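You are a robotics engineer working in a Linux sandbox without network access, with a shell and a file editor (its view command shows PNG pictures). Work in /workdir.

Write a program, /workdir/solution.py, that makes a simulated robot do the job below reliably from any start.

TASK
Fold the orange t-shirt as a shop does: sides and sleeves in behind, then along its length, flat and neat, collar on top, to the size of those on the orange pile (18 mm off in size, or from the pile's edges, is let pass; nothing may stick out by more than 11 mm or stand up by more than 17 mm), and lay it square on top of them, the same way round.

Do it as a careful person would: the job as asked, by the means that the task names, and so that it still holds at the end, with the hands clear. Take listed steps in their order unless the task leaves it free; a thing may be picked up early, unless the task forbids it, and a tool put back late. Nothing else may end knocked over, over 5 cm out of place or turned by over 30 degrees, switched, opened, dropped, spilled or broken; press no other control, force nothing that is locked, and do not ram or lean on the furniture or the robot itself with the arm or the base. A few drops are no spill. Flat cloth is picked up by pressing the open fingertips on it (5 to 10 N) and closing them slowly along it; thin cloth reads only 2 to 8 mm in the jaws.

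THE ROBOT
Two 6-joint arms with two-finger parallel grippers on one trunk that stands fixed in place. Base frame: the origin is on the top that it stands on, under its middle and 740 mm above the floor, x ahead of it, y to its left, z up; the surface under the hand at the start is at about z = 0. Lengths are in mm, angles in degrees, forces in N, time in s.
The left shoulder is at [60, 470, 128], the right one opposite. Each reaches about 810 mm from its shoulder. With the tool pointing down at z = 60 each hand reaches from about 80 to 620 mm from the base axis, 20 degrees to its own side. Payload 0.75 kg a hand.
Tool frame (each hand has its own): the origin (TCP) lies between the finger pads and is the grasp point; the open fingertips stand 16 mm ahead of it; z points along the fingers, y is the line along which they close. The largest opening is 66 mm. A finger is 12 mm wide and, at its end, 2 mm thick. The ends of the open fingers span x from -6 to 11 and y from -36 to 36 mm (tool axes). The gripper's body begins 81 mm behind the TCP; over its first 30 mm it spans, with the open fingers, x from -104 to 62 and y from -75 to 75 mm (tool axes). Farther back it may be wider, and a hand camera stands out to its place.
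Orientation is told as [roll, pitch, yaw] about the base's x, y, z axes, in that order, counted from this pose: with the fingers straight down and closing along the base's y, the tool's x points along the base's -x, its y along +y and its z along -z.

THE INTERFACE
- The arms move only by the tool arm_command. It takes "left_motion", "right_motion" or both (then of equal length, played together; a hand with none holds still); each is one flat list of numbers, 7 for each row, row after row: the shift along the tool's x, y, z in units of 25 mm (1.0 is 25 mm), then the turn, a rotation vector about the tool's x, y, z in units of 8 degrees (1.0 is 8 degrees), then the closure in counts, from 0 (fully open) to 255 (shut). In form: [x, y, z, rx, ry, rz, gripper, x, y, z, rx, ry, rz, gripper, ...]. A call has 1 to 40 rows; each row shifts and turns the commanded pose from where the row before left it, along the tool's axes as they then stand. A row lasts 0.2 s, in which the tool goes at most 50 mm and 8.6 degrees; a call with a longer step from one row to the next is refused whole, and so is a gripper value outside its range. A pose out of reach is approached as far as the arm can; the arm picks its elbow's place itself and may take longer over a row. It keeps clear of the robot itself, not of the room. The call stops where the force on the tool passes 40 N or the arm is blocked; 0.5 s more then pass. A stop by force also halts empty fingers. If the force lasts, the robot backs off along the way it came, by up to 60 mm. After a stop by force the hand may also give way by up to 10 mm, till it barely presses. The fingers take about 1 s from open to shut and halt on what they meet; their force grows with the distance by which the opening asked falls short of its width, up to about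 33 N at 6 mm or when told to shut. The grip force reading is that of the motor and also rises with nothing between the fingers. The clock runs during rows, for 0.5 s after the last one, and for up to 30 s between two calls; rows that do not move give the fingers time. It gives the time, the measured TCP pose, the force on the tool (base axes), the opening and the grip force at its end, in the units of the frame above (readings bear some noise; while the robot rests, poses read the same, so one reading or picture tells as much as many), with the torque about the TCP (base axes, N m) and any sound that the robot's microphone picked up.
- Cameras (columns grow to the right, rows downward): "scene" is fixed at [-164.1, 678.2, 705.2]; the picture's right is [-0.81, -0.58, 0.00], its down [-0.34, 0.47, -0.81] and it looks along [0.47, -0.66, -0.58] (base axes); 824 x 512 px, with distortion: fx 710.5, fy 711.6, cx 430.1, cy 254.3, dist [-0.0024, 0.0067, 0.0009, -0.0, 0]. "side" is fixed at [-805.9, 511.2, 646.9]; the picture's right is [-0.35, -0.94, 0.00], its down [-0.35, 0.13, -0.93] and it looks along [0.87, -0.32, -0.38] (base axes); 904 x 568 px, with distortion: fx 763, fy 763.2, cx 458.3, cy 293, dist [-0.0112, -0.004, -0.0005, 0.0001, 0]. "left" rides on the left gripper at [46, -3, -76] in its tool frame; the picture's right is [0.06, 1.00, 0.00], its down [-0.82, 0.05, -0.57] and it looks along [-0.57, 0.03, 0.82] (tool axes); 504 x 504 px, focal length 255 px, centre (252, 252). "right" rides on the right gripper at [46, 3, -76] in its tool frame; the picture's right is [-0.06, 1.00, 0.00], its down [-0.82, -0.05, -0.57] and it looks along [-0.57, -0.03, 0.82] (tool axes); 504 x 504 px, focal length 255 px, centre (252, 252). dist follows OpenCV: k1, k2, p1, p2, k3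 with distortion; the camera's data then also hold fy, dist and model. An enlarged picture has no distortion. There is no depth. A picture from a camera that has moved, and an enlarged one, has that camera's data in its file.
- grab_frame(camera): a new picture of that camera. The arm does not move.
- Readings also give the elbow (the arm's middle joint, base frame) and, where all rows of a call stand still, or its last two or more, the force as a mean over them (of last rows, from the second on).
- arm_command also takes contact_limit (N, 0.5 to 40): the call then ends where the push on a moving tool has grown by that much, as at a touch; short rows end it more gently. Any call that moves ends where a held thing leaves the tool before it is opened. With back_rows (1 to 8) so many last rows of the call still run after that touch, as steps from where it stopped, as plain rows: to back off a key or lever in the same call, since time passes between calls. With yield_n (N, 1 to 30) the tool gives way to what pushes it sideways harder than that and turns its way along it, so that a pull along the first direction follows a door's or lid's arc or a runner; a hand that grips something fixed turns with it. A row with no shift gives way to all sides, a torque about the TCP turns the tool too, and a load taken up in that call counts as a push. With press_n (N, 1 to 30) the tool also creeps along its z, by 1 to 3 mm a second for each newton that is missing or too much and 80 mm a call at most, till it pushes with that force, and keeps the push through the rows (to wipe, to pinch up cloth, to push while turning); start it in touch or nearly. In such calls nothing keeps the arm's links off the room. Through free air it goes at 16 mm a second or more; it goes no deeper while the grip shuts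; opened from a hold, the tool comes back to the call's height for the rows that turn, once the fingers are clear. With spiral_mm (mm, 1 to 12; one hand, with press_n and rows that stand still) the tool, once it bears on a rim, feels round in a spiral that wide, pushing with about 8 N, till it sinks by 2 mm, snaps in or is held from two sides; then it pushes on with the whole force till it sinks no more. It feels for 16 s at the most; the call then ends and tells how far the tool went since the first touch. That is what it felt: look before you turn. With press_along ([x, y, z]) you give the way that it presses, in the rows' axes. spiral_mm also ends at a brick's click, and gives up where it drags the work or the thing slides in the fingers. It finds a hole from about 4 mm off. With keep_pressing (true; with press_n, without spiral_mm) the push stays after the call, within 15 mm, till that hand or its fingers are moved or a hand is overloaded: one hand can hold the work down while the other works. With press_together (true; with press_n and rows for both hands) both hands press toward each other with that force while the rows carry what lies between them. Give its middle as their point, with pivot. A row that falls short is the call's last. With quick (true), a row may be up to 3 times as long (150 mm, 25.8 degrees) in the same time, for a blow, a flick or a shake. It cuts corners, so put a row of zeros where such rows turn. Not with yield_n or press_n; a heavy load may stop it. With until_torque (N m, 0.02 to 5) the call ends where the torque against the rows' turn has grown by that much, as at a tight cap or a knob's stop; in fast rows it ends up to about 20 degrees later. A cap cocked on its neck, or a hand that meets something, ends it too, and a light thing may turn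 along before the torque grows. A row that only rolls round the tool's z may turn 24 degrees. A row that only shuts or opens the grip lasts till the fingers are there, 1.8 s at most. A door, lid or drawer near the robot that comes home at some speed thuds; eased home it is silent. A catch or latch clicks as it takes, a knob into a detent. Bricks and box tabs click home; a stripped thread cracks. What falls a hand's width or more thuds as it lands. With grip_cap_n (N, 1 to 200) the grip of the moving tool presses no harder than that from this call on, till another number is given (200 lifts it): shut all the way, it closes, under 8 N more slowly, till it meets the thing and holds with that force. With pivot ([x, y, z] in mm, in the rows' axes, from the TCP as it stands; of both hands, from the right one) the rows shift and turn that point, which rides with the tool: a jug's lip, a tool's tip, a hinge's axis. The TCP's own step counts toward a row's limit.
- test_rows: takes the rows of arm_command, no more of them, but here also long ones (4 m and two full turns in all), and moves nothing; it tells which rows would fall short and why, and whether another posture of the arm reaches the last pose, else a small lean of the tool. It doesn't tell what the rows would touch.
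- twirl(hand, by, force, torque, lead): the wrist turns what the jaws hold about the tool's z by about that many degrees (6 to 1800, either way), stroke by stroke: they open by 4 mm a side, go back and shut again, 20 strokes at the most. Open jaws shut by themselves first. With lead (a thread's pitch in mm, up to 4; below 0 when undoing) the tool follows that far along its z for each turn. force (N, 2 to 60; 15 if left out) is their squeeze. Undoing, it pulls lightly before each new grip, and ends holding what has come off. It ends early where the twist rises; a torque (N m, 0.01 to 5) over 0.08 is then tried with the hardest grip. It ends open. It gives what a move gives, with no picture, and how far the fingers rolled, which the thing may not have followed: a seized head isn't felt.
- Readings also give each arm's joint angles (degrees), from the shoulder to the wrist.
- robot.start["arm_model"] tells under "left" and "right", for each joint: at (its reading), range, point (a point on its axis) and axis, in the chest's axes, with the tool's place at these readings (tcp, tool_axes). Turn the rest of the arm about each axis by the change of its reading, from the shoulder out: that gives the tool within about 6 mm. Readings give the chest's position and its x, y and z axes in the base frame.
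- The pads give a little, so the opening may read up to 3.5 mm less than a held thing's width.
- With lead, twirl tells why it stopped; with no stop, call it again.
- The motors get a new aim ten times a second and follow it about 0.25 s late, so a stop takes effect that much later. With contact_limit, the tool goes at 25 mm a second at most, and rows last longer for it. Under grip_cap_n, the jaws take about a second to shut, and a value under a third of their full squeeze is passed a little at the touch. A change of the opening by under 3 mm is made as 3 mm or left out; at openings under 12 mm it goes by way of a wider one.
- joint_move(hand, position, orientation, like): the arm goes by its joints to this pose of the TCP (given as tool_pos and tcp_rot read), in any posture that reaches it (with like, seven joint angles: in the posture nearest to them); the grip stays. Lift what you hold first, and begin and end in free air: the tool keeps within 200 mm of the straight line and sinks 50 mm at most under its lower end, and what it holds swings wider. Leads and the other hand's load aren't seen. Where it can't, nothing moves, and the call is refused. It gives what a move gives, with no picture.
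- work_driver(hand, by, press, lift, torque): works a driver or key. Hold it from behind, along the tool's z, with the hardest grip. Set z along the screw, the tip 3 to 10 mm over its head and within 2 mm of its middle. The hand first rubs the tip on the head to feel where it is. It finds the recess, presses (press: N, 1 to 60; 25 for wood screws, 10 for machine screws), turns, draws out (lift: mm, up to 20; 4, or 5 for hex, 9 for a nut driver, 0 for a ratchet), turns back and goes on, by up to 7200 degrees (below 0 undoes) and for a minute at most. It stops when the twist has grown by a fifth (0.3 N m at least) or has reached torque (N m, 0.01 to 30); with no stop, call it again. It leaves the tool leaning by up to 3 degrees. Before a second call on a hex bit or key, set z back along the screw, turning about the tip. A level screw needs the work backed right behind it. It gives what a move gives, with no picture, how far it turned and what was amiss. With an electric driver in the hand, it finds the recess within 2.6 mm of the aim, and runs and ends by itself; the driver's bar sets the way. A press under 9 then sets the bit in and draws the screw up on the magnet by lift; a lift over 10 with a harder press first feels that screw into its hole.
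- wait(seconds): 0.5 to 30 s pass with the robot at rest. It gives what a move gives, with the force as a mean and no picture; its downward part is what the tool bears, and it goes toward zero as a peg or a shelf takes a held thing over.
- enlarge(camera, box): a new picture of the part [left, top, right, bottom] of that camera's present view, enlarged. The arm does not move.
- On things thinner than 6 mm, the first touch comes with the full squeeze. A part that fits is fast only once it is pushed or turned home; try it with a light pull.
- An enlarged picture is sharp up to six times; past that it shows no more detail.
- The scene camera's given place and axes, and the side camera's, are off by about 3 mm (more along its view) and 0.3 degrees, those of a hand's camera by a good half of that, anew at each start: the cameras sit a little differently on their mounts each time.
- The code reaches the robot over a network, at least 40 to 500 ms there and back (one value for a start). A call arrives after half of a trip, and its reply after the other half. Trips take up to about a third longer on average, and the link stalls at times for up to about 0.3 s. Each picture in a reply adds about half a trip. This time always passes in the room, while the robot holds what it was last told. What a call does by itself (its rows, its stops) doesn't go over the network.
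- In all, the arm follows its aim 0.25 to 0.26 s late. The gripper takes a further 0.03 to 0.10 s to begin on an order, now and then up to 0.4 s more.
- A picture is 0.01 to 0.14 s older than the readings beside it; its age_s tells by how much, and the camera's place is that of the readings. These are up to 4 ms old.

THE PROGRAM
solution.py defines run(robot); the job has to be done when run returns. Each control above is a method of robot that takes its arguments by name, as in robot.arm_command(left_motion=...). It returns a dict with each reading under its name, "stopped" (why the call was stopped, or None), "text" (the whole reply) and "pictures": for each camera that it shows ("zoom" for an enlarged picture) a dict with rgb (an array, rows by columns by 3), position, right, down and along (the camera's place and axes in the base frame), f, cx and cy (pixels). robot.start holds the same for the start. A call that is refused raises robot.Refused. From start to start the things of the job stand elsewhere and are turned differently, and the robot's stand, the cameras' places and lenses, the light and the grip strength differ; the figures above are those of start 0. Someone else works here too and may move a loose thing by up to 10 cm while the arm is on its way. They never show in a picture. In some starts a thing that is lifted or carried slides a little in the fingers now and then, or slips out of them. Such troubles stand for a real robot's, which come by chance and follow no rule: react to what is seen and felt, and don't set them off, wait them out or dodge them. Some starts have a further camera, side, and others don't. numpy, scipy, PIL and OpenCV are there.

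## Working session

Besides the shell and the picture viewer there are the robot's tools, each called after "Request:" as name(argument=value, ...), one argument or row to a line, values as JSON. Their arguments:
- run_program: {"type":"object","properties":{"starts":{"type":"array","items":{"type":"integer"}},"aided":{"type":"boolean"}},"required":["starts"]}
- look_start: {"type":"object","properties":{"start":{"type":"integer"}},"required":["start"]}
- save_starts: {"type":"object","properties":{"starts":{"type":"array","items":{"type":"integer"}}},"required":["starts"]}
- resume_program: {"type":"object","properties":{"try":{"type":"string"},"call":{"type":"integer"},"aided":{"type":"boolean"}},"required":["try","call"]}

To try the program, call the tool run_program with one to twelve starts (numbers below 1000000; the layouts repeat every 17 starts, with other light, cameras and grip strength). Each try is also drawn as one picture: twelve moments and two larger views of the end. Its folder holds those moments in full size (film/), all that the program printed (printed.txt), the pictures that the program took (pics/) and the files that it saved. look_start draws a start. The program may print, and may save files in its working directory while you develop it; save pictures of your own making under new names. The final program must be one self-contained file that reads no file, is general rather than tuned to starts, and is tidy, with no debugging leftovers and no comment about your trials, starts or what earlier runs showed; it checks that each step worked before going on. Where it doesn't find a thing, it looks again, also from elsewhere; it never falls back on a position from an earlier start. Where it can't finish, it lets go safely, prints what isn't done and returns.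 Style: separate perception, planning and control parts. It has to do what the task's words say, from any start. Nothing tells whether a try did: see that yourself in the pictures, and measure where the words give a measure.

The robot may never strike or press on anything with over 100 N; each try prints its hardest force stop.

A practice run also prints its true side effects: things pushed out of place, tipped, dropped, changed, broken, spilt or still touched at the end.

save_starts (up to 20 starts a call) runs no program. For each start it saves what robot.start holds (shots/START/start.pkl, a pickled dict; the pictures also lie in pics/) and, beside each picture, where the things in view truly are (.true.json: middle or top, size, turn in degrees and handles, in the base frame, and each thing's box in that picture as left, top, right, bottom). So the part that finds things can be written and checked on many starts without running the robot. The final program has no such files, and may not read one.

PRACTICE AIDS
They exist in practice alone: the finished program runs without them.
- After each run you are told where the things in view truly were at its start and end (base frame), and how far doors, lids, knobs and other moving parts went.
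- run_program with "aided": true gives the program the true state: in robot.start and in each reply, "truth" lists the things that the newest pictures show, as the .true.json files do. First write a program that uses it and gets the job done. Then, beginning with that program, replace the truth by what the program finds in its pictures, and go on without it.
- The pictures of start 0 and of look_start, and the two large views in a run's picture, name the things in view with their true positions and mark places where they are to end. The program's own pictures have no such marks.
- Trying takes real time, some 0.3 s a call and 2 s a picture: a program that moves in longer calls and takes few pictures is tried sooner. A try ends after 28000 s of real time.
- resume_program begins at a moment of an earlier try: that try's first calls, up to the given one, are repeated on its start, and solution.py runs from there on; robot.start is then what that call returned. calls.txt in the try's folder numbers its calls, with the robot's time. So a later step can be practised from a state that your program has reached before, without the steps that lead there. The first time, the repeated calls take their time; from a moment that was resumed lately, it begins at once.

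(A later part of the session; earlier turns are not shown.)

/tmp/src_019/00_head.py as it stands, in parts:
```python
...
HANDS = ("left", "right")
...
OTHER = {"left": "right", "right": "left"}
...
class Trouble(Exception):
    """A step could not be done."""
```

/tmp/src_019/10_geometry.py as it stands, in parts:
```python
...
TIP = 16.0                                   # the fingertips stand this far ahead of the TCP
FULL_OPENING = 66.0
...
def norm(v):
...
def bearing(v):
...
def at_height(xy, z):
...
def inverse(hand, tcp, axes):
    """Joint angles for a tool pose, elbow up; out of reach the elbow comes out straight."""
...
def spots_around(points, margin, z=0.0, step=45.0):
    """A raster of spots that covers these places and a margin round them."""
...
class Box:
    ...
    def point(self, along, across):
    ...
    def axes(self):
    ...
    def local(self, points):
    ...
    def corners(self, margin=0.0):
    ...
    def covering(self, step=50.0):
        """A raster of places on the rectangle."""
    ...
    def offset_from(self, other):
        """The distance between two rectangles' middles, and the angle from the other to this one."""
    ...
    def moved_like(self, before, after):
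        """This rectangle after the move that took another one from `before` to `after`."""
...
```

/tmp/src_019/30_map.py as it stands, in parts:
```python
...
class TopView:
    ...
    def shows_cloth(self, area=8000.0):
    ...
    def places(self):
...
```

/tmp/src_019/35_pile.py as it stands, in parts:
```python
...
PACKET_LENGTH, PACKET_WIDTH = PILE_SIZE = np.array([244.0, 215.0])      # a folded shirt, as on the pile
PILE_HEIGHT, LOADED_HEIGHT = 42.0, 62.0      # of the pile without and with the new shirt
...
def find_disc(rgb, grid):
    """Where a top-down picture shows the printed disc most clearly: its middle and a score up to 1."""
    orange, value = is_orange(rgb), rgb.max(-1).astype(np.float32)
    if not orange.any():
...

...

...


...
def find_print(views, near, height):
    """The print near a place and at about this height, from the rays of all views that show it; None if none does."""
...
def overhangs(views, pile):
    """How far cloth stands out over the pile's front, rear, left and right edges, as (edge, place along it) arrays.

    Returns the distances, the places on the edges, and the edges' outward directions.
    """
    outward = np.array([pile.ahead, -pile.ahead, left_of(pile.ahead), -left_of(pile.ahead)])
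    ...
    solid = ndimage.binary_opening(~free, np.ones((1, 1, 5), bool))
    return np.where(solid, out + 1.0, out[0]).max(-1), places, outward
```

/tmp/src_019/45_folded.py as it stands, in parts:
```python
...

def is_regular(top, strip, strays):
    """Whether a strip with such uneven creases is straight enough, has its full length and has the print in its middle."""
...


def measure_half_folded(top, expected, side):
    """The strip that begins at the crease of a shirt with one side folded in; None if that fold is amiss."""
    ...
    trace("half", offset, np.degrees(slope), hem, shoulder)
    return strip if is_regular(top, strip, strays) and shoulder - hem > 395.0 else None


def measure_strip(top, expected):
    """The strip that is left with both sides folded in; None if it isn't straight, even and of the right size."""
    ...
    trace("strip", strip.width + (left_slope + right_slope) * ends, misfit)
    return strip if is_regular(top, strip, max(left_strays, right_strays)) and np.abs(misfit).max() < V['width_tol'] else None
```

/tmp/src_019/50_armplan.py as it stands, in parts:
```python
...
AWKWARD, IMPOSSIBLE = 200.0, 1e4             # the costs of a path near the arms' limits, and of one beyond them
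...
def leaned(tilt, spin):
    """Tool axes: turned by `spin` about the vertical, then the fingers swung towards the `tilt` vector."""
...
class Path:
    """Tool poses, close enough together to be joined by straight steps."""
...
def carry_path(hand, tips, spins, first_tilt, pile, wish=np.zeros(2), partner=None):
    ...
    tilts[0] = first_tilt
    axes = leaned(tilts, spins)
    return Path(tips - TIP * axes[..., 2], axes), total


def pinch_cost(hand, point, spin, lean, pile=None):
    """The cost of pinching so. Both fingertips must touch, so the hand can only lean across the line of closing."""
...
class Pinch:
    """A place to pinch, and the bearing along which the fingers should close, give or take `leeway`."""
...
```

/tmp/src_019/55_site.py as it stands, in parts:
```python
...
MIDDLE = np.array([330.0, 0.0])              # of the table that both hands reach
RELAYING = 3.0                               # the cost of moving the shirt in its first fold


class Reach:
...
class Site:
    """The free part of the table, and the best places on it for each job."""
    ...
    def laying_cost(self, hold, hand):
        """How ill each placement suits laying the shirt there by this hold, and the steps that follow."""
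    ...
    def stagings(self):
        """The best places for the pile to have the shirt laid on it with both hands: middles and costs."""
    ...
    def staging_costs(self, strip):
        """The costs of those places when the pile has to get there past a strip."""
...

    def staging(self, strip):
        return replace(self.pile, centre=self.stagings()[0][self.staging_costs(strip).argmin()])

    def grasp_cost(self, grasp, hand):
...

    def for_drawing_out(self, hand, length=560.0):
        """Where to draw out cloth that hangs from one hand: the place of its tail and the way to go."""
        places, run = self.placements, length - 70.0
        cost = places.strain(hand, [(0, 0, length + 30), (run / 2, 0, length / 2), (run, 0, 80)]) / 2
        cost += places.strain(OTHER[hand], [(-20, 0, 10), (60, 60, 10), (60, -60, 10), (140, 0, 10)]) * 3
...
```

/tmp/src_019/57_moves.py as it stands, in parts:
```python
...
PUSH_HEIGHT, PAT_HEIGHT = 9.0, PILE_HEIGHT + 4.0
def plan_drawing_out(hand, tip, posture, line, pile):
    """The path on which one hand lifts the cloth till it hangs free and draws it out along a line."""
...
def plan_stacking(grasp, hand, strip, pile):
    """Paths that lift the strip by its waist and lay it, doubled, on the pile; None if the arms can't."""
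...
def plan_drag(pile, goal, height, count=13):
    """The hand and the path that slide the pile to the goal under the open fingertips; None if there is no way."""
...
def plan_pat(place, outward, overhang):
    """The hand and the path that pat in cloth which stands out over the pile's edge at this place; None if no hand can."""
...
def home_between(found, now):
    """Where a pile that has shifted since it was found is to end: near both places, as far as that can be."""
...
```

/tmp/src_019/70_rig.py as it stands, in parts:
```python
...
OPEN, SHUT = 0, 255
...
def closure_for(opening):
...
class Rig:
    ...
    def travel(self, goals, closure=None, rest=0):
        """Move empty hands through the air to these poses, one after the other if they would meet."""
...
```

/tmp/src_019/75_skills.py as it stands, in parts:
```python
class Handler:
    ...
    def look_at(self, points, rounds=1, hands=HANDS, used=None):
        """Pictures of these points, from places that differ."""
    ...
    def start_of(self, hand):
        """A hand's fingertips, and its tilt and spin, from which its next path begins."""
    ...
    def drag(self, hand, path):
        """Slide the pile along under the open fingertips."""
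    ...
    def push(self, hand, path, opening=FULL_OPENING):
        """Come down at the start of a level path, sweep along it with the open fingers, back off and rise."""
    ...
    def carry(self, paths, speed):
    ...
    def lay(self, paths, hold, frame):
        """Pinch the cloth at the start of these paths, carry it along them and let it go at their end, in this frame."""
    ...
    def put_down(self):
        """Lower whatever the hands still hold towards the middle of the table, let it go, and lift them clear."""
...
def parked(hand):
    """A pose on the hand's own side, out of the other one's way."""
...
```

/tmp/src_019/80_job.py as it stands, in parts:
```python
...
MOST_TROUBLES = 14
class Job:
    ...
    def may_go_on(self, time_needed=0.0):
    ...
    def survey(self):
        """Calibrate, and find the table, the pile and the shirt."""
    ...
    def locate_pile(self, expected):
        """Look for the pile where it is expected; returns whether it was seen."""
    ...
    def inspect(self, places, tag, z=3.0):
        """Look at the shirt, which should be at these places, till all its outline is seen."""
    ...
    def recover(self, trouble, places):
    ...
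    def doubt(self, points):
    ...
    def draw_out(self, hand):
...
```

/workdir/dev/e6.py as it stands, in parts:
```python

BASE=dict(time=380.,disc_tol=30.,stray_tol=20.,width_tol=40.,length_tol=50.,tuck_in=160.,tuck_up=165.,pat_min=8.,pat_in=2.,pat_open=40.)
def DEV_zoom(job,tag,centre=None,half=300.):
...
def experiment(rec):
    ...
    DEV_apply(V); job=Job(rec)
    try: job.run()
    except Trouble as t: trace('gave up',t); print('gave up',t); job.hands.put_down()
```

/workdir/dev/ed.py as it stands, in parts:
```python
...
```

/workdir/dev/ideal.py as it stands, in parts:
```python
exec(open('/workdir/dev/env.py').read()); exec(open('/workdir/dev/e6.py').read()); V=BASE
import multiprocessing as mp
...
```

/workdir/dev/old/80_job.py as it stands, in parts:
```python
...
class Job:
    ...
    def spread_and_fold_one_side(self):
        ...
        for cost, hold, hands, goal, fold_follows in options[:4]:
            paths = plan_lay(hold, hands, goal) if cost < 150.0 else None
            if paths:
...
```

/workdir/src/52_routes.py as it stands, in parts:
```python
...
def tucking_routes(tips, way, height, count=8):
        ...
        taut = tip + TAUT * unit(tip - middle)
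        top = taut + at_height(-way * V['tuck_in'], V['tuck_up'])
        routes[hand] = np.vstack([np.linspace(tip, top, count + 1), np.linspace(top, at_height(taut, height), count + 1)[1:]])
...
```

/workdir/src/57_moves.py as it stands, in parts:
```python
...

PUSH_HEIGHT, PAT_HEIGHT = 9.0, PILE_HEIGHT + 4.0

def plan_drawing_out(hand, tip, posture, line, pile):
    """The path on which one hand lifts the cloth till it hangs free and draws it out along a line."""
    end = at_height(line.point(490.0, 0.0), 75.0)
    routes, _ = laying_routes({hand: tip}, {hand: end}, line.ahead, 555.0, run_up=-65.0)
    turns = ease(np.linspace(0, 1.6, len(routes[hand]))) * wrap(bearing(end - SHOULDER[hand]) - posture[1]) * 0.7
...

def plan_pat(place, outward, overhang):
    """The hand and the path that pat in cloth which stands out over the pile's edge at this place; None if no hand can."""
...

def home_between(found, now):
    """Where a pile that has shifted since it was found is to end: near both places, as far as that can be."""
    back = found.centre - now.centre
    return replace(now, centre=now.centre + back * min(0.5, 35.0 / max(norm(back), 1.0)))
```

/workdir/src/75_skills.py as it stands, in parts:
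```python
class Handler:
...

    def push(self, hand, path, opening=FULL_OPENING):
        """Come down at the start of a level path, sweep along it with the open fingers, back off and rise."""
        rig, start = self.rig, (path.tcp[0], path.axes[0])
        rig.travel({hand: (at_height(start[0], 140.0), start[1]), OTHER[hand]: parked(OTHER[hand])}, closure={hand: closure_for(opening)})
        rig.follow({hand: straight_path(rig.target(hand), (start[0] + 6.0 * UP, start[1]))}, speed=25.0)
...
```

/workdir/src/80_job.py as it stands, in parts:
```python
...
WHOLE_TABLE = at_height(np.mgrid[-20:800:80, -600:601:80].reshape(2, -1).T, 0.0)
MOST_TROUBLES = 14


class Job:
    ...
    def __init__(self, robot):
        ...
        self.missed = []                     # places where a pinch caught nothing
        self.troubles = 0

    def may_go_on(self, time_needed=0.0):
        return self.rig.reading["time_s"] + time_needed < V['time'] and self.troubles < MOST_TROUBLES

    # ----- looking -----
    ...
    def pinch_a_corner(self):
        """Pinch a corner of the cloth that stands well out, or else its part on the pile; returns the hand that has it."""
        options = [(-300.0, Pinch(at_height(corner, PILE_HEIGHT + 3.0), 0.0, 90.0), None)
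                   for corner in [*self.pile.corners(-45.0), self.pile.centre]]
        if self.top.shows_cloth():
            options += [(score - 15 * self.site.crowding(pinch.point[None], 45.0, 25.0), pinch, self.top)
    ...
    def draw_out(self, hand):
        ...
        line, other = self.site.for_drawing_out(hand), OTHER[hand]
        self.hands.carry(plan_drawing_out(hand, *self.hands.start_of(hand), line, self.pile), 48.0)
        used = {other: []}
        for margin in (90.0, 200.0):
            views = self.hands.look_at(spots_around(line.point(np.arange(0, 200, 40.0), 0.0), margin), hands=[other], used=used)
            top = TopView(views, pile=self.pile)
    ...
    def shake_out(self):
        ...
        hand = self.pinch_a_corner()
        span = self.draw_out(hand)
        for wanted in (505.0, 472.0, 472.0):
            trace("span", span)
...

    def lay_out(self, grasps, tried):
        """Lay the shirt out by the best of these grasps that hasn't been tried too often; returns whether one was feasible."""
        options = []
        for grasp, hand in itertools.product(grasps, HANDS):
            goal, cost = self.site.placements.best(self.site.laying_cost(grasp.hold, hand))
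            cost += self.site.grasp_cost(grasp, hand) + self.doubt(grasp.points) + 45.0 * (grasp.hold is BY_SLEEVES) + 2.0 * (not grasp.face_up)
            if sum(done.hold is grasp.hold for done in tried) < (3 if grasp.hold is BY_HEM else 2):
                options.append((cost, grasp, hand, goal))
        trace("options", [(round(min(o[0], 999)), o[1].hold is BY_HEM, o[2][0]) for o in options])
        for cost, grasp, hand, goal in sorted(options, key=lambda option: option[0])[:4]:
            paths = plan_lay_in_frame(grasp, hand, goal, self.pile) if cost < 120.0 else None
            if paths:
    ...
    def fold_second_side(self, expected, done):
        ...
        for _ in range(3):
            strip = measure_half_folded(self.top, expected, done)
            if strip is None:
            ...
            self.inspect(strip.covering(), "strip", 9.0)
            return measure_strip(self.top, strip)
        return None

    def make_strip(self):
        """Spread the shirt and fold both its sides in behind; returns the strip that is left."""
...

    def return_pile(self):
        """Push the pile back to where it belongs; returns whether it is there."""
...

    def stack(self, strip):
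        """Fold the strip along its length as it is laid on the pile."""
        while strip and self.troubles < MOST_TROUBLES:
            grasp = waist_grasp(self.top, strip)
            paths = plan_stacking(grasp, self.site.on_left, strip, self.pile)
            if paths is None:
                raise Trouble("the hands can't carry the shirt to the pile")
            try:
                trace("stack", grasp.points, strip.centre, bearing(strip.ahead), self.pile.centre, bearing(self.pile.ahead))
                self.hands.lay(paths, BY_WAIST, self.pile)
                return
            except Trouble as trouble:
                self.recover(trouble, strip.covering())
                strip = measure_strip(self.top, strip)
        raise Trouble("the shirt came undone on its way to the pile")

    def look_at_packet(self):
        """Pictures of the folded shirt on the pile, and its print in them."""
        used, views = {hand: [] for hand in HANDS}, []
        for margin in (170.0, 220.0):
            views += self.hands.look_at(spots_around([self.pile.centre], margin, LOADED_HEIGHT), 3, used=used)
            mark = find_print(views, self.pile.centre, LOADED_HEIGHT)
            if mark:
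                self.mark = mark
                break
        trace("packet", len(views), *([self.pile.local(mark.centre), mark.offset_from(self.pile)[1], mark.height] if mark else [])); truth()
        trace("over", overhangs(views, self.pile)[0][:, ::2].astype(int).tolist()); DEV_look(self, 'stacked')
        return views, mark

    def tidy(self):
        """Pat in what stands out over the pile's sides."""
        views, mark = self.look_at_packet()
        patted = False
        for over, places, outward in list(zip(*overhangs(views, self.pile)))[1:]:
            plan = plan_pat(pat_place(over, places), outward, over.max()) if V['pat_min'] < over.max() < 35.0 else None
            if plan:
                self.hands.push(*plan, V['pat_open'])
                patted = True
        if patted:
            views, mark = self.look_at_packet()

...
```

```bash
cd /workdir && for s in $(ls -d runs/019_start*); do if grep -q "# packet" $s/trace.txt; then echo == $s; grep -E "^# (packet|pileat|ptruth|home|regular|strip|half) " $s/trace.txt | awk '/ptruth/{n++; if(n%2)next} {print}' | tail -22 | cut -c1-110; fi; done | head -130
```

```text
== runs/019_start11
# ptruth [304.0, 235.0, 31.0] 162.0
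# ptruth [296.0, 245.0, 10.0] 160.0
# ptruth [304.0, 235.0, 31.0] 162.0
# ptruth [304.0, 235.0, 31.0] 162.0
# half 105.1 -5.2 -219.0 233.0
# regular 470.5 202.0 9.5 [10.5, -2.0]
# ptruth [304.0, 235.0, 31.0] 162.0
# ptruth [304.0, 235.0, 31.0] 162.0
# strip [202.6, 193.6] [-10.0, 0.2]
# regular 478.0 197.6 8.0 [1.8, -6.1]
# pileat [302.9, 242.1] 162.5 37.7 4
# ptruth [304.0, 235.0, 31.0] 162.0
# pileat [327.6, 219.7] 163.4 37.1 4
# ptruth [327.0, 213.0, 31.0] 163.0
# packet 6 [-1.4, -4.1] 0.6 72.6
# packet 6 [-1.6, -5.2] -0.9 73.7
# ptruth [328.0, 214.0, 31.0] 162.0
# ptruth [328.0, 214.0, 31.0] 162.0
# pileat [310.8, 229.9] 165.7 73.7 4
# ptruth [312.0, 223.0, 31.0] 165.0
# ptruth [312.0, 223.0, 31.0] 165.0
# home 14.5 3.2
== runs/019_start15
# ptruth [317.0, -409.0, 10.0] 18.0
# ptruth [317.0, -409.0, 10.0] 18.0
# ptruth [317.0, -409.0, 10.0] 18.0
# half 103.4 -0.6 -233.0 217.0
# regular 481.0 204.0 1.7 [9.0, 4.9]
# ptruth [317.0, -409.0, 10.0] 18.0
# ptruth [317.0, -409.0, 10.0] 18.0
# strip [211.8, 181.5] [2.0, -17.9]
# regular 484.0 194.9 4.1 [4.9, -0.5]
# pileat [306.7, -409.9] 19.6 33.7 4
# pileat [369.4, -268.9] 22.4 32.2 4
# ptruth [378.0, -276.0, 10.0] 20.0
# packet 6 [-8.7, 4.6] 14.7 67.3
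# ptruth [378.0, -276.0, 10.0] 20.0
# ptruth [378.0, -276.0, 10.0] 20.0
# packet 6 [-8.7, 4.3] 7.1 66.2
# ptruth [378.0, -276.0, 10.0] 20.0
# ptruth [378.0, -276.0, 10.0] 20.0
# pileat [297.1, -400.7] 25.9 70.8 4
# ptruth [306.0, -395.0, 10.0] 16.0
# ptruth [306.0, -395.0, 10.0] 16.0
# home 12.7 6.3
== runs/019_start2
# ptruth [156.0, -212.0, 10.0] 23.0
# ptruth [143.0, -210.0, 31.0] 26.0
# half 108.7 -1.9 -236.0 218.0
# regular 476.5 204.0 4.2 [0.4, -7.8]
# strip [210.4, 194.2] [0.6, -5.2]
# regular 480.0 201.4 2.9 [2.2, -10.1]
# pileat [144.3, -214.8] 23.4 34.4 4
# ptruth [156.0, -212.0, 10.0] 23.0
# pileat [185.4, -3.9] 49.9 35.7 4
# ptruth [190.0, -2.0, 10.0] 48.0
# strip [212.6, 195.7] [2.7, -3.6]
# regular 483.0 203.2 2.5 [-2.0, -6.6]
# packet 6 [-17.7, 6.3] -1.2 61.2
# ptruth [190.0, -2.0, 10.0] 48.0
# ptruth [190.0, -2.0, 10.0] 48.0
# home 214.2 26.5
== runs/019_start4
# regular 460.5 200.0 12.8 [18.2, 2.4]
# strip [215.6, 183.7] [-1.3, -2.7]
# regular 467.5 197.9 15.2 [18.0, -4.4]
# pileat [419.2, 348.0] 122.6 34.3 4
# ptruth [420.0, 367.0, 10.0] 120.0
# pileat [447.7, 102.9] 122.5 36.9 4
# ptruth [451.0, 123.0, 10.0] 121.0
# packet 6 [1.9, -3.9] 18.1 66.4
# ptruth [453.0, 121.0, 10.0] 121.0
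# ptruth [453.0, 121.0, 10.0] 121.0
# packet 6 [2.8, -3.0] 7.7 67.1
# ptruth [453.0, 121.0, 10.0] 121.0
# ptruth [453.0, 121.0, 10.0] 121.0
# pileat [461.9, 268.3] 130.8 67.0 4
# ptruth [460.0, 269.0, 31.0] 132.0
# pileat [452.0, 327.1] 128.4 67.7 4
# ptruth [452.0, 332.0, 10.0] 133.0
# ptruth [452.0, 332.0, 10.0] 133.0
# pileat [435.0, 350.2] 131.0 68.3 4
# ptruth [436.0, 356.0, 10.0] 131.0
# ptruth [436.0, 356.0, 10.0] 131.0
# home 15.5 8.4
== runs/019_start9
# ptruth [336.0, -437.0, 10.0] 20.0
# ptruth [323.0, -436.0, 31.0] 23.0
# ptruth [323.0, -436.0, 31.0] 23.0
# half 104.3 -2.4 -239.0 221.0
# regular 483.5 200.0 3.2 [-0.4, -3.2]
# ptruth [323.0, -436.0, 31.0] 23.0
# ptruth [323.0, -436.0, 31.0] 23.0
# strip [219.4, 190.8] [2.5, 4.4]
# regular 483.0 203.5 2.1 [-0.8, -8.4]
# pileat [318.9, -436.0] 21.5 40.3 4
# pileat [397.4, -255.1] 22.0 37.0 4
# ptruth [399.0, -254.0, 31.0] 24.0
# packet 6 [-11.0, -10.2] -1.1 66.3
# ptruth [399.0, -254.0, 31.0] 24.0
# ptruth [399.0, -254.0, 31.0] 24.0
# packet 6 [-11.1, -7.8] 3.0 68.2
# ptruth [398.0, -252.0, 31.0] 25.0
# ptruth [398.0, -252.0, 31.0] 25.0
# pileat [310.0, -427.0] 13.9 66.7 4
# ptruth [312.0, -421.0, 31.0] 16.0
# ptruth [312.0, -421.0, 31.0] 16.0
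# home 13.0 -7.6
```

```bash
cd /workdir && ls runs/019_start9 runs/019_start9/film | head -40; python3 - <<'E'
exec(open('dev/env.py').read())
L,X=loadlog('019_start9')
T=[o['truth'] for n,k,o in L if n!='note' and o.get('truth')]
for t in T[-1]: print(t)
E
cat dev/packets.py; grep -l -i "flatten\|smooth" dev/*.py dev/sim/*.py
```

```text
runs/019_start9:
calls.txt
film
film.png
log.pkl
pics
printed.txt
solution.py
trace.txt

runs/019_start9/film:
00_0s.png
01_19s.png
02_52s.png
03_74s.png
04_94s.png
05_123s.png
06_153s.png
07_201s.png
08_238s.png
09_282s.png
10_351s.png
11_397s.png
{'name': 'orange t-shirt', 'centre': [305.0, -432.0, 52.0], 'corners': [[387.0, -284.0, 47.0], [178.0, -359.0, 67.0], [220.0, -543.0, 62.0], [451.0, -506.0, 26.0]], 'top_z': 75.0, 'own_corners': [[405.0, -320.0, 50.0], [450.0, -496.0, 24.0], [354.0, -440.0, 47.0], [338.0, -425.0, 66.0]], 'lies_open': 0.3, 'neck': [420.0, -412.0, 49.0]}
{'name': 'folded orange t-shirt', 'centre': [312.0, -421.0, 31.0], 'size': [215.0, 244.0, 21.0], 'yaw': -74.0, 'tilt': 0, 'foot_top_z': [21.0, 41.0]}
{'name': 'folded orange t-shirt', 'centre': [324.0, -416.0, 10.0], 'size': [215.0, 244.0, 21.0], 'yaw': -75.0, 'tilt': 0, 'foot_top_z': [-2.0, 22.0]}
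# usage: packets.py px tags run-globs : top view and the enlarged pictures at these tags
exec(open('/workdir/dev/tops.py').read().split("if __name__")[0])
px=int(sys.argv[1]); tags=sys.argv[2].split(','); rows=[]
for run in [r.split('/')[-1] for p in sys.argv[3:] for r in sorted(glob.glob('/workdir/runs/'+p),key=lambda r:int(r.split('start')[1]))]:
    L,X=loadlog(run); c=Calibration(L[0][2]); c.values=X.get('cal',c.values); views=[]; zooms=[]; truth={}; m=4; n=0
    for name,k,o in L[1:]:
        n+=name!='note'
        if name=='grab_frame': views.append(View(k['camera'],list(o['pictures'].values())[0],c)); zooms=[]
        if name=='enlarge': zooms.append(o['pictures']['zoom']['rgb'])
        if name in('grab_frame','enlarge'):
            for t in o.get('truth') or []: truth[t['name'][:3]+str(t['centre'][2]>20 or t['name'][0]=='o')]=t
        if name=='note' and o.startswith(('inspect','pileat')): m=int(o.split()[-1])
        if name=='note' and o.startswith('zoomed') and o.split()[1] in tags:
            tag=o.split()[1]; t=truth['oraTrue']; final=tag not in('first','strip'); p=truth.get('folTrue')
            if final: B=Box(np.array(p['centre'][:2]),heading(p['yaw']+90.),244.,215.); size=340.
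            else: H=np.array(t['own_corners'][:2]).mean(0)[:2]; N=np.array(t['neck'][:2]); B=Box((H+N)/2+7*unit(N-H),unit(N-H),484.,215.); size=560.
            g=Grid((-size/2,-size/2),(size/2,size/2),size/px); P=at_height(B.point(*np.moveaxis(g.points(),-1,0)),52. if final else 8.)
            best=np.zeros(g.shape); im=np.zeros(g.shape+(3,),'u1')
            V_=views[-m:]; sc=[]
            for v in V_:
                q=v.project(P).astype('f4'); ok=cv2.remap(usable_pixels(v,None).astype('f4'),q,None,1)>0.9; s=v.position-at_height(B.centre,50.); w=ok*(ok.mean()**3*(s[2]/norm(s))**3+1e-6)
                im[w>best]=cv2.remap(v.rgb,q,None,cv2.INTER_CUBIC)[w>best]; best=np.maximum(best,w)
            im=np.clip(im*(215/np.percentile(im[...,0],85)),0,255).astype('u1')[:px,:px].copy()
            cv2.polylines(im,[g.to_pixels(B.local(B.corners())).round().astype(np.int32)],True,(0,255,255),1)
            for q,col in zip(t['own_corners']+[t['neck']],[(0,0,255)]*2+[(0,200,0)]*2+[(255,0,255)]): cv2.circle(im,tuple(g.to_pixels(B.local(np.array(q))).round().astype(int).tolist()),3,col,-1)
            row=[label(im,f"{run.split('start')[1]} {n} {tag} z{t['top_z']}")]
            for z in (zooms+[im*0]*2)[:int(os.environ.get('Z',2))]:
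                f=px/max(z.shape[:2]); z=cv2.resize(z,None,fx=f,fy=f,interpolation=cv2.INTER_AREA); row.append(np.clip(z*(215/max(np.percentile(z[...,0],85),1)),0,255).astype('u1'))
            rows+=row
k=int(os.environ.get('Z',2))+1; show(rows,1560//(px+2)//k*k)
```

```bash
cd /workdir && cp -r src /tmp/src_020 && python3 - <<'E'
exec(open('dev/ed.py').read())
# ---- perception gates
f='src/45_folded.py'
cut(f,'def is_regular(','def measure_half_folded','''def is_regular(top, strip, strays, leniency):
    """Whether a strip with such uneven creases is straight enough, has its full length and has the print in its middle."""
    disc = print_offset(top, strip)
    trace("regular", strip.length, strip.width, strays, disc)
    return disc is not None and (np.abs([*disc, strays, strip.length - SHIRT_LENGTH]) < leniency * np.array([13.0, 14.0, 10.0, 16.0])).all()


''')
sub(f,'def measure_half_folded(top, expected, side):','def measure_half_folded(top, expected, side, leniency):')
sub(f,'is_regular(top, strip, strays) and shoulder','is_regular(top, strip, strays, 1.25 * leniency) and shoulder')
sub(f,'def measure_strip(top, expected):','def measure_strip(top, expected, leniency):')
sub(f,'''    return strip if is_regular(top, strip, max(left_strays, right_strays)) and np.abs(misfit).max() < V['width_tol'] else None
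''','''    sized = np.abs(misfit + 3.0).max() < 17.0 * leniency and abs(misfit.mean() - 2.0) < 11.0 * leniency
    return strip if is_regular(top, strip, max(left_strays, right_strays), leniency) and sized else None


def packet_fault(views, mark, pile):
    """What is amiss with the folded shirt that bears this print and should lie on the pile; None if nothing is."""
    if mark is None or mark.height < PILE_HEIGHT + 8.0:
        return "the shirt doesn't lie face up on the pile"
    if (np.abs(pile.local(mark.centre) - [DISC_ALONG - PACKET_LENGTH / 2, 0.0]) > 20.0).any() or mark.ahead @ pile.ahead < 0.85:
        return "the shirt doesn't lie square on the pile"
    if mark.height > LOADED_HEIGHT + 20.0:
        return "the shirt doesn't lie flat"
    over = overhangs(views, pile)
    trace("over", over[:, ::2].astype(int).tolist())
    if ndimage.minimum_filter1d(over, 2).max() > V['over_tol']:
        return "the shirt sticks out over the pile"
    return None
''')
f='src/35_pile.py'
sub(f,'''right edges, as (edge, place along it) arrays.

    Returns the distances, the places on the edges, and the edges' outward directions.
    """''','''right edges, at many places along each."""''')
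sub(f,'.max(-1), places, outward','.max(-1)')
f='src/52_routes.py'
sub(f,"at_height(-way * V['tuck_in'], V['tuck_up'])","at_height(-way * FLAP_DEPTH, FLAP_DEPTH)")
f='src/57_moves.py'
sub(f,'PUSH_HEIGHT, PAT_HEIGHT = 9.0, PILE_HEIGHT + 4.0','PUSH_HEIGHT = 9.0')
sub(f,'line.point(490.0, 0.0), 75.0)','line.point(HANGING_LENGTH, 0.0), 75.0)')
sub(f,'line.ahead, 555.0, run_up=-65.0)','line.ahead, HANGING_LENGTH, run_up=0.0)')
cut(f,'def plan_pat(','def home_between','')
sub(f,'''    """Where a pile that has shifted since it was found is to end: near both places, as far as that can be."""
    back = found.centre - now.centre
    return replace(now, centre=now.centre + back * min(0.5, 35.0 / max(norm(back), 1.0)))
''','''    """Where a pile that has shifted since it was found is to end: between both places, unless someone has put it well aside."""
    back = found.centre - now.centre
    return replace(now, centre=now.centre + back / 2) if norm(back) < 60.0 else now
''')
f='src/55_site.py'
sub(f,"RELAYING = 3.0                               # the cost of moving the shirt in its first fold\n","RELAYING = 3.0                               # the cost of moving the shirt in its first fold\nHANGING_LENGTH = 555.0                       # of the shirt from one corner\n")
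sub(f,'def for_drawing_out(self, hand, length=560.0):','def for_drawing_out(self, hand):')
sub(f,'places, run = self.placements, length - 70.0','places, run = self.placements, HANGING_LENGTH')
sub(f,'[(0, 0, length + 30), (run / 2, 0, length / 2), (run, 0, 80)]','[(0, 0, run + 30), (run / 2, 0, run / 2 + 50), (run, 0, 80)]')
sub(f,'''    def staging(self, strip):
        return replace(self.pile, centre=self.stagings()[0][self.staging_costs(strip).argmin()])
''','''    def stagings_beside(self, strip, count=5):
        """The pile at the best of those places that differ, the best first."""
        centres, cost = self.stagings()[0], self.staging_costs(strip)
        for _ in range(count):
            best = centres[cost.argmin()]
            yield replace(self.pile, centre=best)
            cost = cost + IMPOSSIBLE * (norm(centres - best) < 40.0)
''')
f='src/50_armplan.py'
sub(f,'''    axes = leaned(tilts, spins)
    return Path(tips - TIP * axes[..., 2], axes), total
''','''    axes = leaned(tilts, spins)
    tcp = tips - TIP * axes[..., 2]
    flips = np.abs(np.diff(inverse(hand, tcp, axes), axis=0)).max() > 100.0
    return Path(tcp, axes), total + IMPOSSIBLE * flips
''')
f='src/75_skills.py'
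sub(f,'def push(self, hand, path, opening=FULL_OPENING):','def push(self, hand, path):')
sub(f,'OTHER[hand]: parked(OTHER[hand])}, closure={hand: closure_for(opening)})','OTHER[hand]: parked(OTHER[hand])}, closure={hand: OPEN})')

f='src/80_job.py'
sub(f,'MOST_TROUBLES = 14\n','MOST_TROUBLES = 14\n')
sub(f,'''        self.troubles = 0

''','''        self.troubles = 0
        self.leniency = 1.0                  # by which the limits for a good fold widen as folds are rejected
        self.loaded = False                  # whether the shirt has been laid on the pile

''')
sub(f,'''        options = [(-300.0, Pinch(at_height(corner, PILE_HEIGHT + 3.0), 0.0, 90.0), None)
                   for corner in [*self.pile.corners(-45.0), self.pile.centre]]
        if self.top.shows_cloth():''','''        height = LOADED_HEIGHT if self.loaded else PILE_HEIGHT + 3.0
        options = [(-300.0, Pinch(at_height(corner, height), 0.0, 90.0), None) for corner in [*self.pile.corners(-45.0), self.pile.centre]]
        if self.top.shows_cloth():''')
sub(f,'''        span = self.draw_out(hand)
        for wanted in (505.0, 472.0, 472.0):''','''        span = self.draw_out(hand)
        for wanted in (505.0, 440.0):''')
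sub(f,'''        self.hands.carry(plan_drawing_out(hand, *self.hands.start_of(hand), line, self.pile), 48.0)
''','''        self.hands.carry(plan_drawing_out(hand, *self.hands.start_of(hand), line, self.pile), 48.0)
        if self.loaded:
            self.loaded, self.mark = False, self.found[1].moved_like(self.found[0], self.pile)
''')
cut(f,'''    def lay_out(self, grasps, tried):''','''        trace("options"''','''    def lay_out(self, grasps, tried):
        """Lay the shirt out by the best of these grasps, less readily by one that was tried; returns whether one was feasible."""
        options = []
        for (onward, grasp), hand in itertools.product(grasps, HANDS):
            goal, cost = self.site.placements.best(self.site.laying_cost(grasp.hold, hand))
            cost += self.site.grasp_cost(grasp, hand) + self.doubt(grasp.points)
            options.append((cost + onward + 35.0 * sum(done.hold is grasp.hold for done in tried), grasp, hand, goal))
''')
sub(f,'if cost < 120.0 else None','if cost < 150.0 else None')
sub(f,'measure_half_folded(self.top, expected, done)','measure_half_folded(self.top, expected, done, self.leniency)')
sub(f,'''            return measure_strip(self.top, strip)
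        return None
''','''            return measure_strip(self.top, strip, self.leniency)
        return None
''')
cut(f,'''    def make_strip(self):''','''    def return_pile(self):''','''    def make_strip(self, spoilt):
        """Spread the shirt, from scratch if it is spoilt, and fold both its sides in behind; returns the strip that is left."""
        tried = []
        while self.may_go_on():
            try:
                seen = Sighting(self.top, bool(tried) and tried[-1].face_up) if self.top.shows_cloth() and not spoilt else None
                trace("seen", *(["collar" * bool(seen.collar), "hem" * bool(seen.hem), seen.hem and seen.hem.width, "up" * seen.face_up, "flat" * bool(seen.flat)] if seen else []))
                folded = seen and seen.flat and self.fold_first_side(seen.flat)
                if folded:
                    spoilt, strip = True, self.fold_second_side(*folded)
                    if strip:
                        return strip
                    self.leniency += 0.2
                elif not (seen and self.lay_out(spreading_grasps(seen), tried)):
                    self.shake_out()
                    spoilt, tried = False, []
            except Trouble as trouble:
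                self.recover(trouble, self.top.places())
        raise Trouble("the shirt could not be spread and folded")

    # ----- stacking -----

    def fetch_pile(self, strip):
        """Slide the pile to where both hands reach over it."""
        seen = self.locate_pile(self.pile)
        self.home = self.home or home_between(self.found[0], self.pile)
        if not seen:
            raise Trouble("the pile isn't seen")
        grasp, room = waist_grasp(self.top, strip), replace(strip, length=strip.length + 20.0, width=strip.width + 30.0)
        goals = Site(self.site.table, self.pile, self.reach).stagings_beside(room)
        goal = next((goal for goal in goals if plan_stacking(grasp, self.site.on_left, strip, goal)), None)
        if goal is None:
            raise Trouble("the hands can't carry the shirt to the pile")
        for _ in range(3):
            plan = plan_drag(self.pile, goal, PILE_HEIGHT - 1.0) if self.pile.offset_from(goal)[0] > 25.0 else None
            if plan is None:
                return
            self.hands.drag(*plan)
            if not self.locate_pile(goal):
                raise Trouble("the pile isn't seen")

''')
cut(f,'''    def stack(self, strip):''','''ZZZ''','') if False else None
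s=open(f).read(); s=s[:s.index('    def stack(self, strip):')]+'''    def stack(self, strip):
        """Fold the strip along its length as it is laid on the pile."""
        while strip and self.troubles < MOST_TROUBLES:
            grasp = waist_grasp(self.top, strip)
            paths = plan_stacking(grasp, self.site.on_left, strip, self.pile)
            if paths is None:
                raise Trouble("the hands can't carry the shirt to the pile")
            try:
                trace("stack", grasp.points, strip.centre, bearing(strip.ahead), self.pile.centre, bearing(self.pile.ahead))
                self.hands.lay(paths, BY_WAIST, self.pile)
                self.loaded = True
                return
            except Trouble as trouble:
                self.recover(trouble, strip.covering())
                strip = measure_strip(self.top, strip, self.leniency)
        raise Trouble("the shirt came undone on its way to the pile")

    def check_packet(self):
        """Look at the folded shirt on the pile, again if it seems amiss; raises Trouble if it is."""
        used, views = {hand: [] for hand in HANDS}, []
        for margin in (170.0, 220.0):
            views += self.hands.look_at(spots_around([self.pile.centre], margin, LOADED_HEIGHT), 3, used=used)
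            mark = find_print(views, self.pile.centre, LOADED_HEIGHT)
            self.mark = mark or self.mark
            fault = packet_fault(views, mark, self.pile)
            trace("packet", len(views), fault, *([self.pile.local(mark.centre), mark.offset_from(self.pile)[1], mark.height] if mark else [])); truth(); DEV_look(self, 'stacked')
            if fault is None:
                return
        raise Trouble(fault)

    def attempt(self, again):
        """Fold the shirt and lay it on the pile; returns what went wrong, or None."""
        try:
            if again:
                self.site = Site(self.site.table, self.pile, self.reach)
                self.inspect(spots_around([MIDDLE], 250.0), "again")
            strip = self.make_strip(spoilt=again)
            self.fetch_pile(strip)
            self.stack(strip)
            self.check_packet()
        except Trouble as trouble:
            trace("failed", trouble)
            self.troubles += 1
            self.hands.put_down()
            return str(trouble)
        return None

    def run(self):
        """Do the job; returns what is left undone."""
        self.survey()
        for count in itertools.count():
            fault = self.attempt(again=count > 0)
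            in_place = self.home is None or self.return_pile()
            if fault is None or not self.may_go_on(V['redo']):
                break
        self.rig.travel({hand: parked(hand) for hand in HANDS})
        return [words for words in (fault, None if in_place else "the pile isn't back in its place") if words]
'''
open(f,'w').write(s)
s=open('dev/e6.py').read()
s=s.replace("BASE=dict(time=380.,disc_tol=30.,stray_tol=20.,width_tol=40.,length_tol=50.,tuck_in=160.,tuck_up=165.,pat_min=8.,pat_in=2.,pat_open=40.)","BASE=dict(time=480.,redo=300.,over_tol=16.)").replace("try: job.run()","try: print('left undone',job.run())")
open('dev/e6.py','w').write(s)
E
grep -n "V\[" src/*.py | cut -c1-140; cat dev/sim/job.py | head -60; sed -n 1,40p dev/ideal.py
```

```text
src/45_folded.py:91:    if ndimage.minimum_filter1d(over, 2).max() > V['over_tol']:
src/80_job.py:29:        return self.rig.reading["time_s"] + time_needed < V['time'] and self.troubles < MOST_TROUBLES
src/80_job.py:337:            if fault is None or not self.may_go_on(V['redo']):
# usage: job.py state layouts...   closed loop on the surrogate
exec(open('/workdir/dev/sim/robot.py').read()); exec(open('/workdir/dev/sim/lab.py').read().split('\n',1)[1]); import traceback
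SRC=''.join(open(f).read() for f in sorted(glob.glob('/workdir/src/*.py')))+open('/workdir/dev/e6.py').read()
def initial(kind,n,kw):
    table,pc,pa,heap=WORLDS[n%17]; rng=np.random.default_rng(n); c=Cloth(**kw); heap=np.array(heap,float).reshape(-1,3).mean(0)
    if kind=='heap':
        c.place(shirt_frame(heap[:2],rng.uniform(0,360)),rng.random()<.5); p=c.X[rng.integers(c.inner)]*[1,1,0]
        c.pinch({'left':(p,down(0))}); c.move({'left':[p,at_height(heap,560.),at_height(heap+rng.normal(0,40,3),250.),at_height(heap+rng.normal(0,30,3),70.)]},450); c.release()
    return c
def go(job):
    kind,n,var=job; out=[]; ims=[]; G={}; exec(compile(SRC,'sol','exec'),G); G['calibrate']=lambda *a:1.0; t0=time.time()
    c=initial(kind,n,ENS[var.get('cloth',n%4)]); G['V']={**G['BASE'],**var}; G['DEV_apply'](G['V'])
    if kind!='heap':
        table,pc,pa,heap=WORLDS[n%17]; site=G['Site'](table,G['Box'](np.array(pc,float),heading(pa) if np.ndim(pa)==0 else np.array(pa),244.,215.),G['Reach']())
        c.place(site.placements.best(site.laying_cost(G['BY_HEM'],HANDS[n%2]))[0],kind=='up')
    r=SimRobot(n%17,c,slop=1.5,seed=n); r.extra={}; r.warn=lambda *a:(out.append('! '+fmt(*a)) if not out[-1].startswith('! '+a[0]) else 0)
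    def trace(*a):
        out.append(fmt(round(r.t),*a)); open(f'/tmp/job{n}.txt','w').write('\n'.join(out))
        if time.time()-t0>150: raise RuntimeError('slow')
        if a[0] in('inspect','packet'):
            X=c.X; mid=(X.min(0)+X.max(0))[:2]/2; final=a[0]=='packet'
            ims.append(label(ortho(c,c.pile.centre if final else mid,340 if final else 680,170,bearing(c.pile.ahead) if final else 0),fmt(n,round(r.t),a[0] if final else a[1])))
            if final: out.append('RESULT '+fmt(box_of(c,c.pile),c.X[:,2].max()-41))
    G['DEV_zoom']=G['DEV_look']=lambda *a:0
    G['trace']=trace; G['truth']=lambda:0; out.append('')
    try: j=G['Job'](r); j.run()
    except G['Trouble'] as t: out.append('GAVE UP '+str(t))
    except Exception: out.append('ERROR '+traceback.format_exc()[-700:])
    out.append('END '+fmt(r.t,'pile',*c.pile.offset_from(r.home),box_of(c,c.pile),'real',time.time()-t0)); open(f'/tmp/job{n}.txt','w').write('\n'.join(out)); pickle.dump(ims,open(f'/tmp/job{n}.pkl','wb'))
    print(n,*[o for o in out if o.startswith(('!','RES','GAVE','ERR','END')) or 'trouble' in o.split()[1:2]],sep=' | ',flush=True); return ims
if __name__=='__main__':
    var=eval(os.environ.get('VAR','{}')); R=pmap(go,[(sys.argv[1],int(n),var) for n in sys.argv[2:]]); show(sum(R,[]),9)
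exec(open('/workdir/dev/env.py').read()); exec(open('/workdir/dev/e6.py').read()); V=BASE
import multiprocessing as mp
W=pickle.load(open('/workdir/dev/worlds.pkl','rb')); reach=Reach(); LOG=[]
def trace(*a): LOG.append(a)
def back(site,pile,home):
    seq=[]
    for count in range(6):
        if pile.offset_from(home)[0]<min(14+5*count,30): break
        plan=plan_push(site,pile,home)
        if plan is None: break
        seq.append(plan[0][0]); pile=replace(pile,centre=pile.centre+plan[2])
    return f"back {pile.offset_from(home)[0]:.0f} {''.join(seq)}"
G=lambda hold,fr:Grasp(hold,at_height(fr.point(*hold.grips.T),0.),bearing(fr.ahead)+hold.closing,True)
F=lambda fr:f"({fr.centre[0]:.0f},{fr.centre[1]:.0f},{bearing(fr.ahead):.0f})"
def last(): 
    a=LOG[-1]; return f"{min(a[2] if a[0]=='lay plan' else a[1],999):.0f}"
def go(n):
    table,pc,pa,heap=W[n]; pile=Box(np.array(pc,float),heading(pa) if np.ndim(pa)==0 else np.array(pa),244.,215.); site=Site(table,pile,reach); out=[]; ims=[]
    for h in HANDS:
        flat,c0=site.placements.best(site.laying_cost(BY_HEM,h)); s=f"{n}{h[0]} hem{F(flat)} {c0:.0f}"; O=[]
        for g,hand in itertools.product([G(BY_SIDE[k],flat) for k in(1,-1)],HANDS):
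            c=site.grasp_cost(g,hand); goal,l=site.placements.best(site.laying_cost(g.hold,hand))
            O+=[(c+l+RELAYING,g,hand,goal),(c+site.tucking_cost(g.hold,hand)[site.placements.nearest(flat)],g,hand,flat)]
        strip=None
        for c,g,hand,goal in sorted(O,key=lambda o:o[0])[:3]:
            p=(plan_tuck if goal is flat else plan_lay_in_frame)(g,hand,goal,pile) if c<80 else None
            if p: strip=replace(goal,width=STRIP_WIDTH); s+=f" first{'T' if goal is flat else ''}{F(goal)} {c:.0f}/{last()}"; break
        if strip:
            g=G(BY_SIDE[-int(g.hold.way[1])],strip); hs=sorted(HANDS,key=lambda hand:site.grasp_cost(g,hand)); p=plan_tuck(g,hs[0],strip,pile) or plan_tuck(g,hs[1],strip,pile); s+=f" second {last()}"
            wide=replace(strip,length=strip.length+20,width=strip.width+30); st=site.staging(wide); k=site.staging_costs(wide).argmin()
            s+=f" stage{F(st)} {site.staging_costs(wide).min():.0f} gap {strip.gap(st):.0f} room {site.room_for(st.centre):.0f} shift {norm(st.centre-pile.centre):.0f}"
            p=plan_stacking(G(BY_WAIST,strip),site.on_left,strip,st); s+=f" stack {last()} "+back(site,st,pile)
            g=Grid((-200.,-650.),(800.,650.),1300/250); im=np.zeros(g.shape+(3,),'u1'); im[g.fill(table)]=120; im[norm(g.points())<48]=20
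            for hh in HANDS: im[norm(g.points()-SHOULDER[hh][:2])<110]=20
            im[g.fill(pile.corners())]=(200,100,40); im[g.fill(st.corners())]=(240,180,120); im[g.fill(strip.corners())]=(60,200,60)
            cv2.polylines(im,[g.to_pixels(flat.point(*PATTERN_POLYGON.T)).astype(np.int32)],True,(0,255,255),1); cv2.circle(im,tuple(g.to_pixels(strip.point(200.,0.)).astype(int).tolist()),4,(255,0,255),-1); cv2.circle(im,tuple(g.to_pixels(st.point(90.,0.)).astype(int).tolist()),4,(255,0,255),-1)
            ims.append(label(im,f'{n}{h[0]}'))
        out.append(s)
    return '\n'.join(out),ims
with mp.get_context('fork').Pool(2) as p: R=p.map(go,[int(a) for a in sys.argv[1:]] or range(17),1)
```

```bash
cd /workdir && python3 - <<'E'
exec(open('dev/ed.py').read())
f='src/80_job.py'
sub(f,'''                    spoilt, strip = True, self.fold_second_side(*folded)
''','''                    spoilt = True
                    strip = self.fold_second_side(*folded)
''')
sub(f,'''        if self.loaded:
            self.loaded, self.mark = False, self.found[1].moved_like(self.found[0], self.pile)
''','')
sub(f,'''        if self.top.shows_cloth():
            options += [(score''','''        if self.loaded:
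            self.loaded, self.mark = False, self.found[1].moved_like(self.found[0], self.pile)
        elif self.top.shows_cloth():
            options += [(score''')
s=open('dev/ideal.py').read().replace("st=site.staging(wide)","st=next(site.stagings_beside(wide))"); open('dev/ideal.py','w').write(s)
s=open('dev/sim/job.py').read().replace("time.time()-t0>150","time.time()-t0>var.get('real',150)").replace("j=G['Job'](r); j.run()","j=G['Job'](r); out.append('END left '+str(j.run()))"); open('dev/sim/job.py','w').write(s)
E
export OMP_NUM_THREADS=1; time VAR="dict(real=260)" timeout 560 python3 dev/sim/job.py up 0 9 5 12 2>&1 | cut -c1-420
```

```text
0 | RESULT [-134,111,-98,118] 33 | RESULT [-134,111,-98,118] 33 | END left [] | END 186 pile 12 0 [-135,110,-99,118] real 55
<string>:9: RuntimeWarning: invalid value encountered in cast
real	9m20.016s
user	0m0.329s
sys	0m0.066s
```

```bash
cd /workdir && pkill -f dev/sim/job.py; for n in 0 9 5 12; do echo == $n; tail -n 16 /tmp/job$n.txt | cut -c1-230; echo; done
```

```text
== 0
123 placed left [107,-74,64] [0,0,0] [-37,-37] -3 right [65,-174,64] [0,0,0] [-20,30] -3
138 over [[-25, -8, -8, -8, -9, -7, -8, -8, -8, -7, -25], [-6, 67, 6, 8, 9, 7, 7, 4, 1, -1, -25], [-25, -5, 9, 9, 8, 7, 5, 2, 0, -3, -7], [-25, -6, -9, -10, -8, -7, -8, -13, -12, -9, -25]]
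138 packet 6 the shirt sticks out over the pile [-18,16] 6 55
RESULT [-134,111,-98,118] 33
153 over [[-25, -8, -8, -8, -9, -8, -8, -8, -8, -7, -25], [-6, 13, 6, 8, 9, 7, 6, 4, 1, -1, -25], [-25, -5, 9, 9, 8, 7, 5, 2, 0, -3, -7], [-25, -7, -10, -11, -8, -8, -9, -13, -12, -11, -25]]
153 packet 12 None [-18,16] 6 55
RESULT [-134,111,-98,118] 33
153 push plan [-28,-73] 1 right [-28,-73]
160 pushed [0,0,5] [0,0,0] [-9,-20] -3
169 pileat [143,-220] -23 53 4
169 push plan [-26,-7] 0 right [-26,-7]
175 pushed [0,0,5] [0,0,0] [-20,9] -3
184 pileat [126,-214] -23 55 4
184 home 10 0
END left []
END 186 pile 12 0 [-135,110,-99,118] real 55

== 9
52 regular 478 201 4 [3,7]
52 tuck plan 10
52 second right [[518,-144,0],[174,111,0]] [410,52] -37
63 pinched right [2,2,-2] 3 [0,0] 12 left [1,-3,-2] 3 [-12,9] 11
68 placed right [521,-147,14] [0,0,0] [8,8] -3 left [171,113,14] [0,0,0] [-15,0] -3
79 inspect strip 4
79 strip [199,180] [-7,-17]
79 regular 480 188 9 [4,1]
79 seen
88 pinched left [1,-3,-2] 5 [-11,-1] 10
98 tail 1
108 pinched right [1,3,-2] 8 [10,11] 12
108 span 434
122 tail 1
127 tail 1
127 trouble the cloth is out of reach

== 5
87 lay plan 40 -9223372036854775808 86
87 lay plan 40 -9223372036854775808 86
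87 lay plan 15 -9223372036854775808 86
87 lay plan 15 -9223372036854775808 86
87 lay plan 15 -9223372036854775808 86
87 failed the hands can't carry the shirt to the pile
92 home 0 0
99 inspect again 4
99 seen
109 pinched right [3,1,-2] 5 [0,0] 9
119 tail 1
129 pinched left [1,-2,-2] 5 [2,-15] 13
129 span 463
143 tail 1
148 tail 1
148 trouble the cloth's end isn't seen

== 12
tail: cannot open '/tmp/job12.txt' for reading: No such file or directory
```

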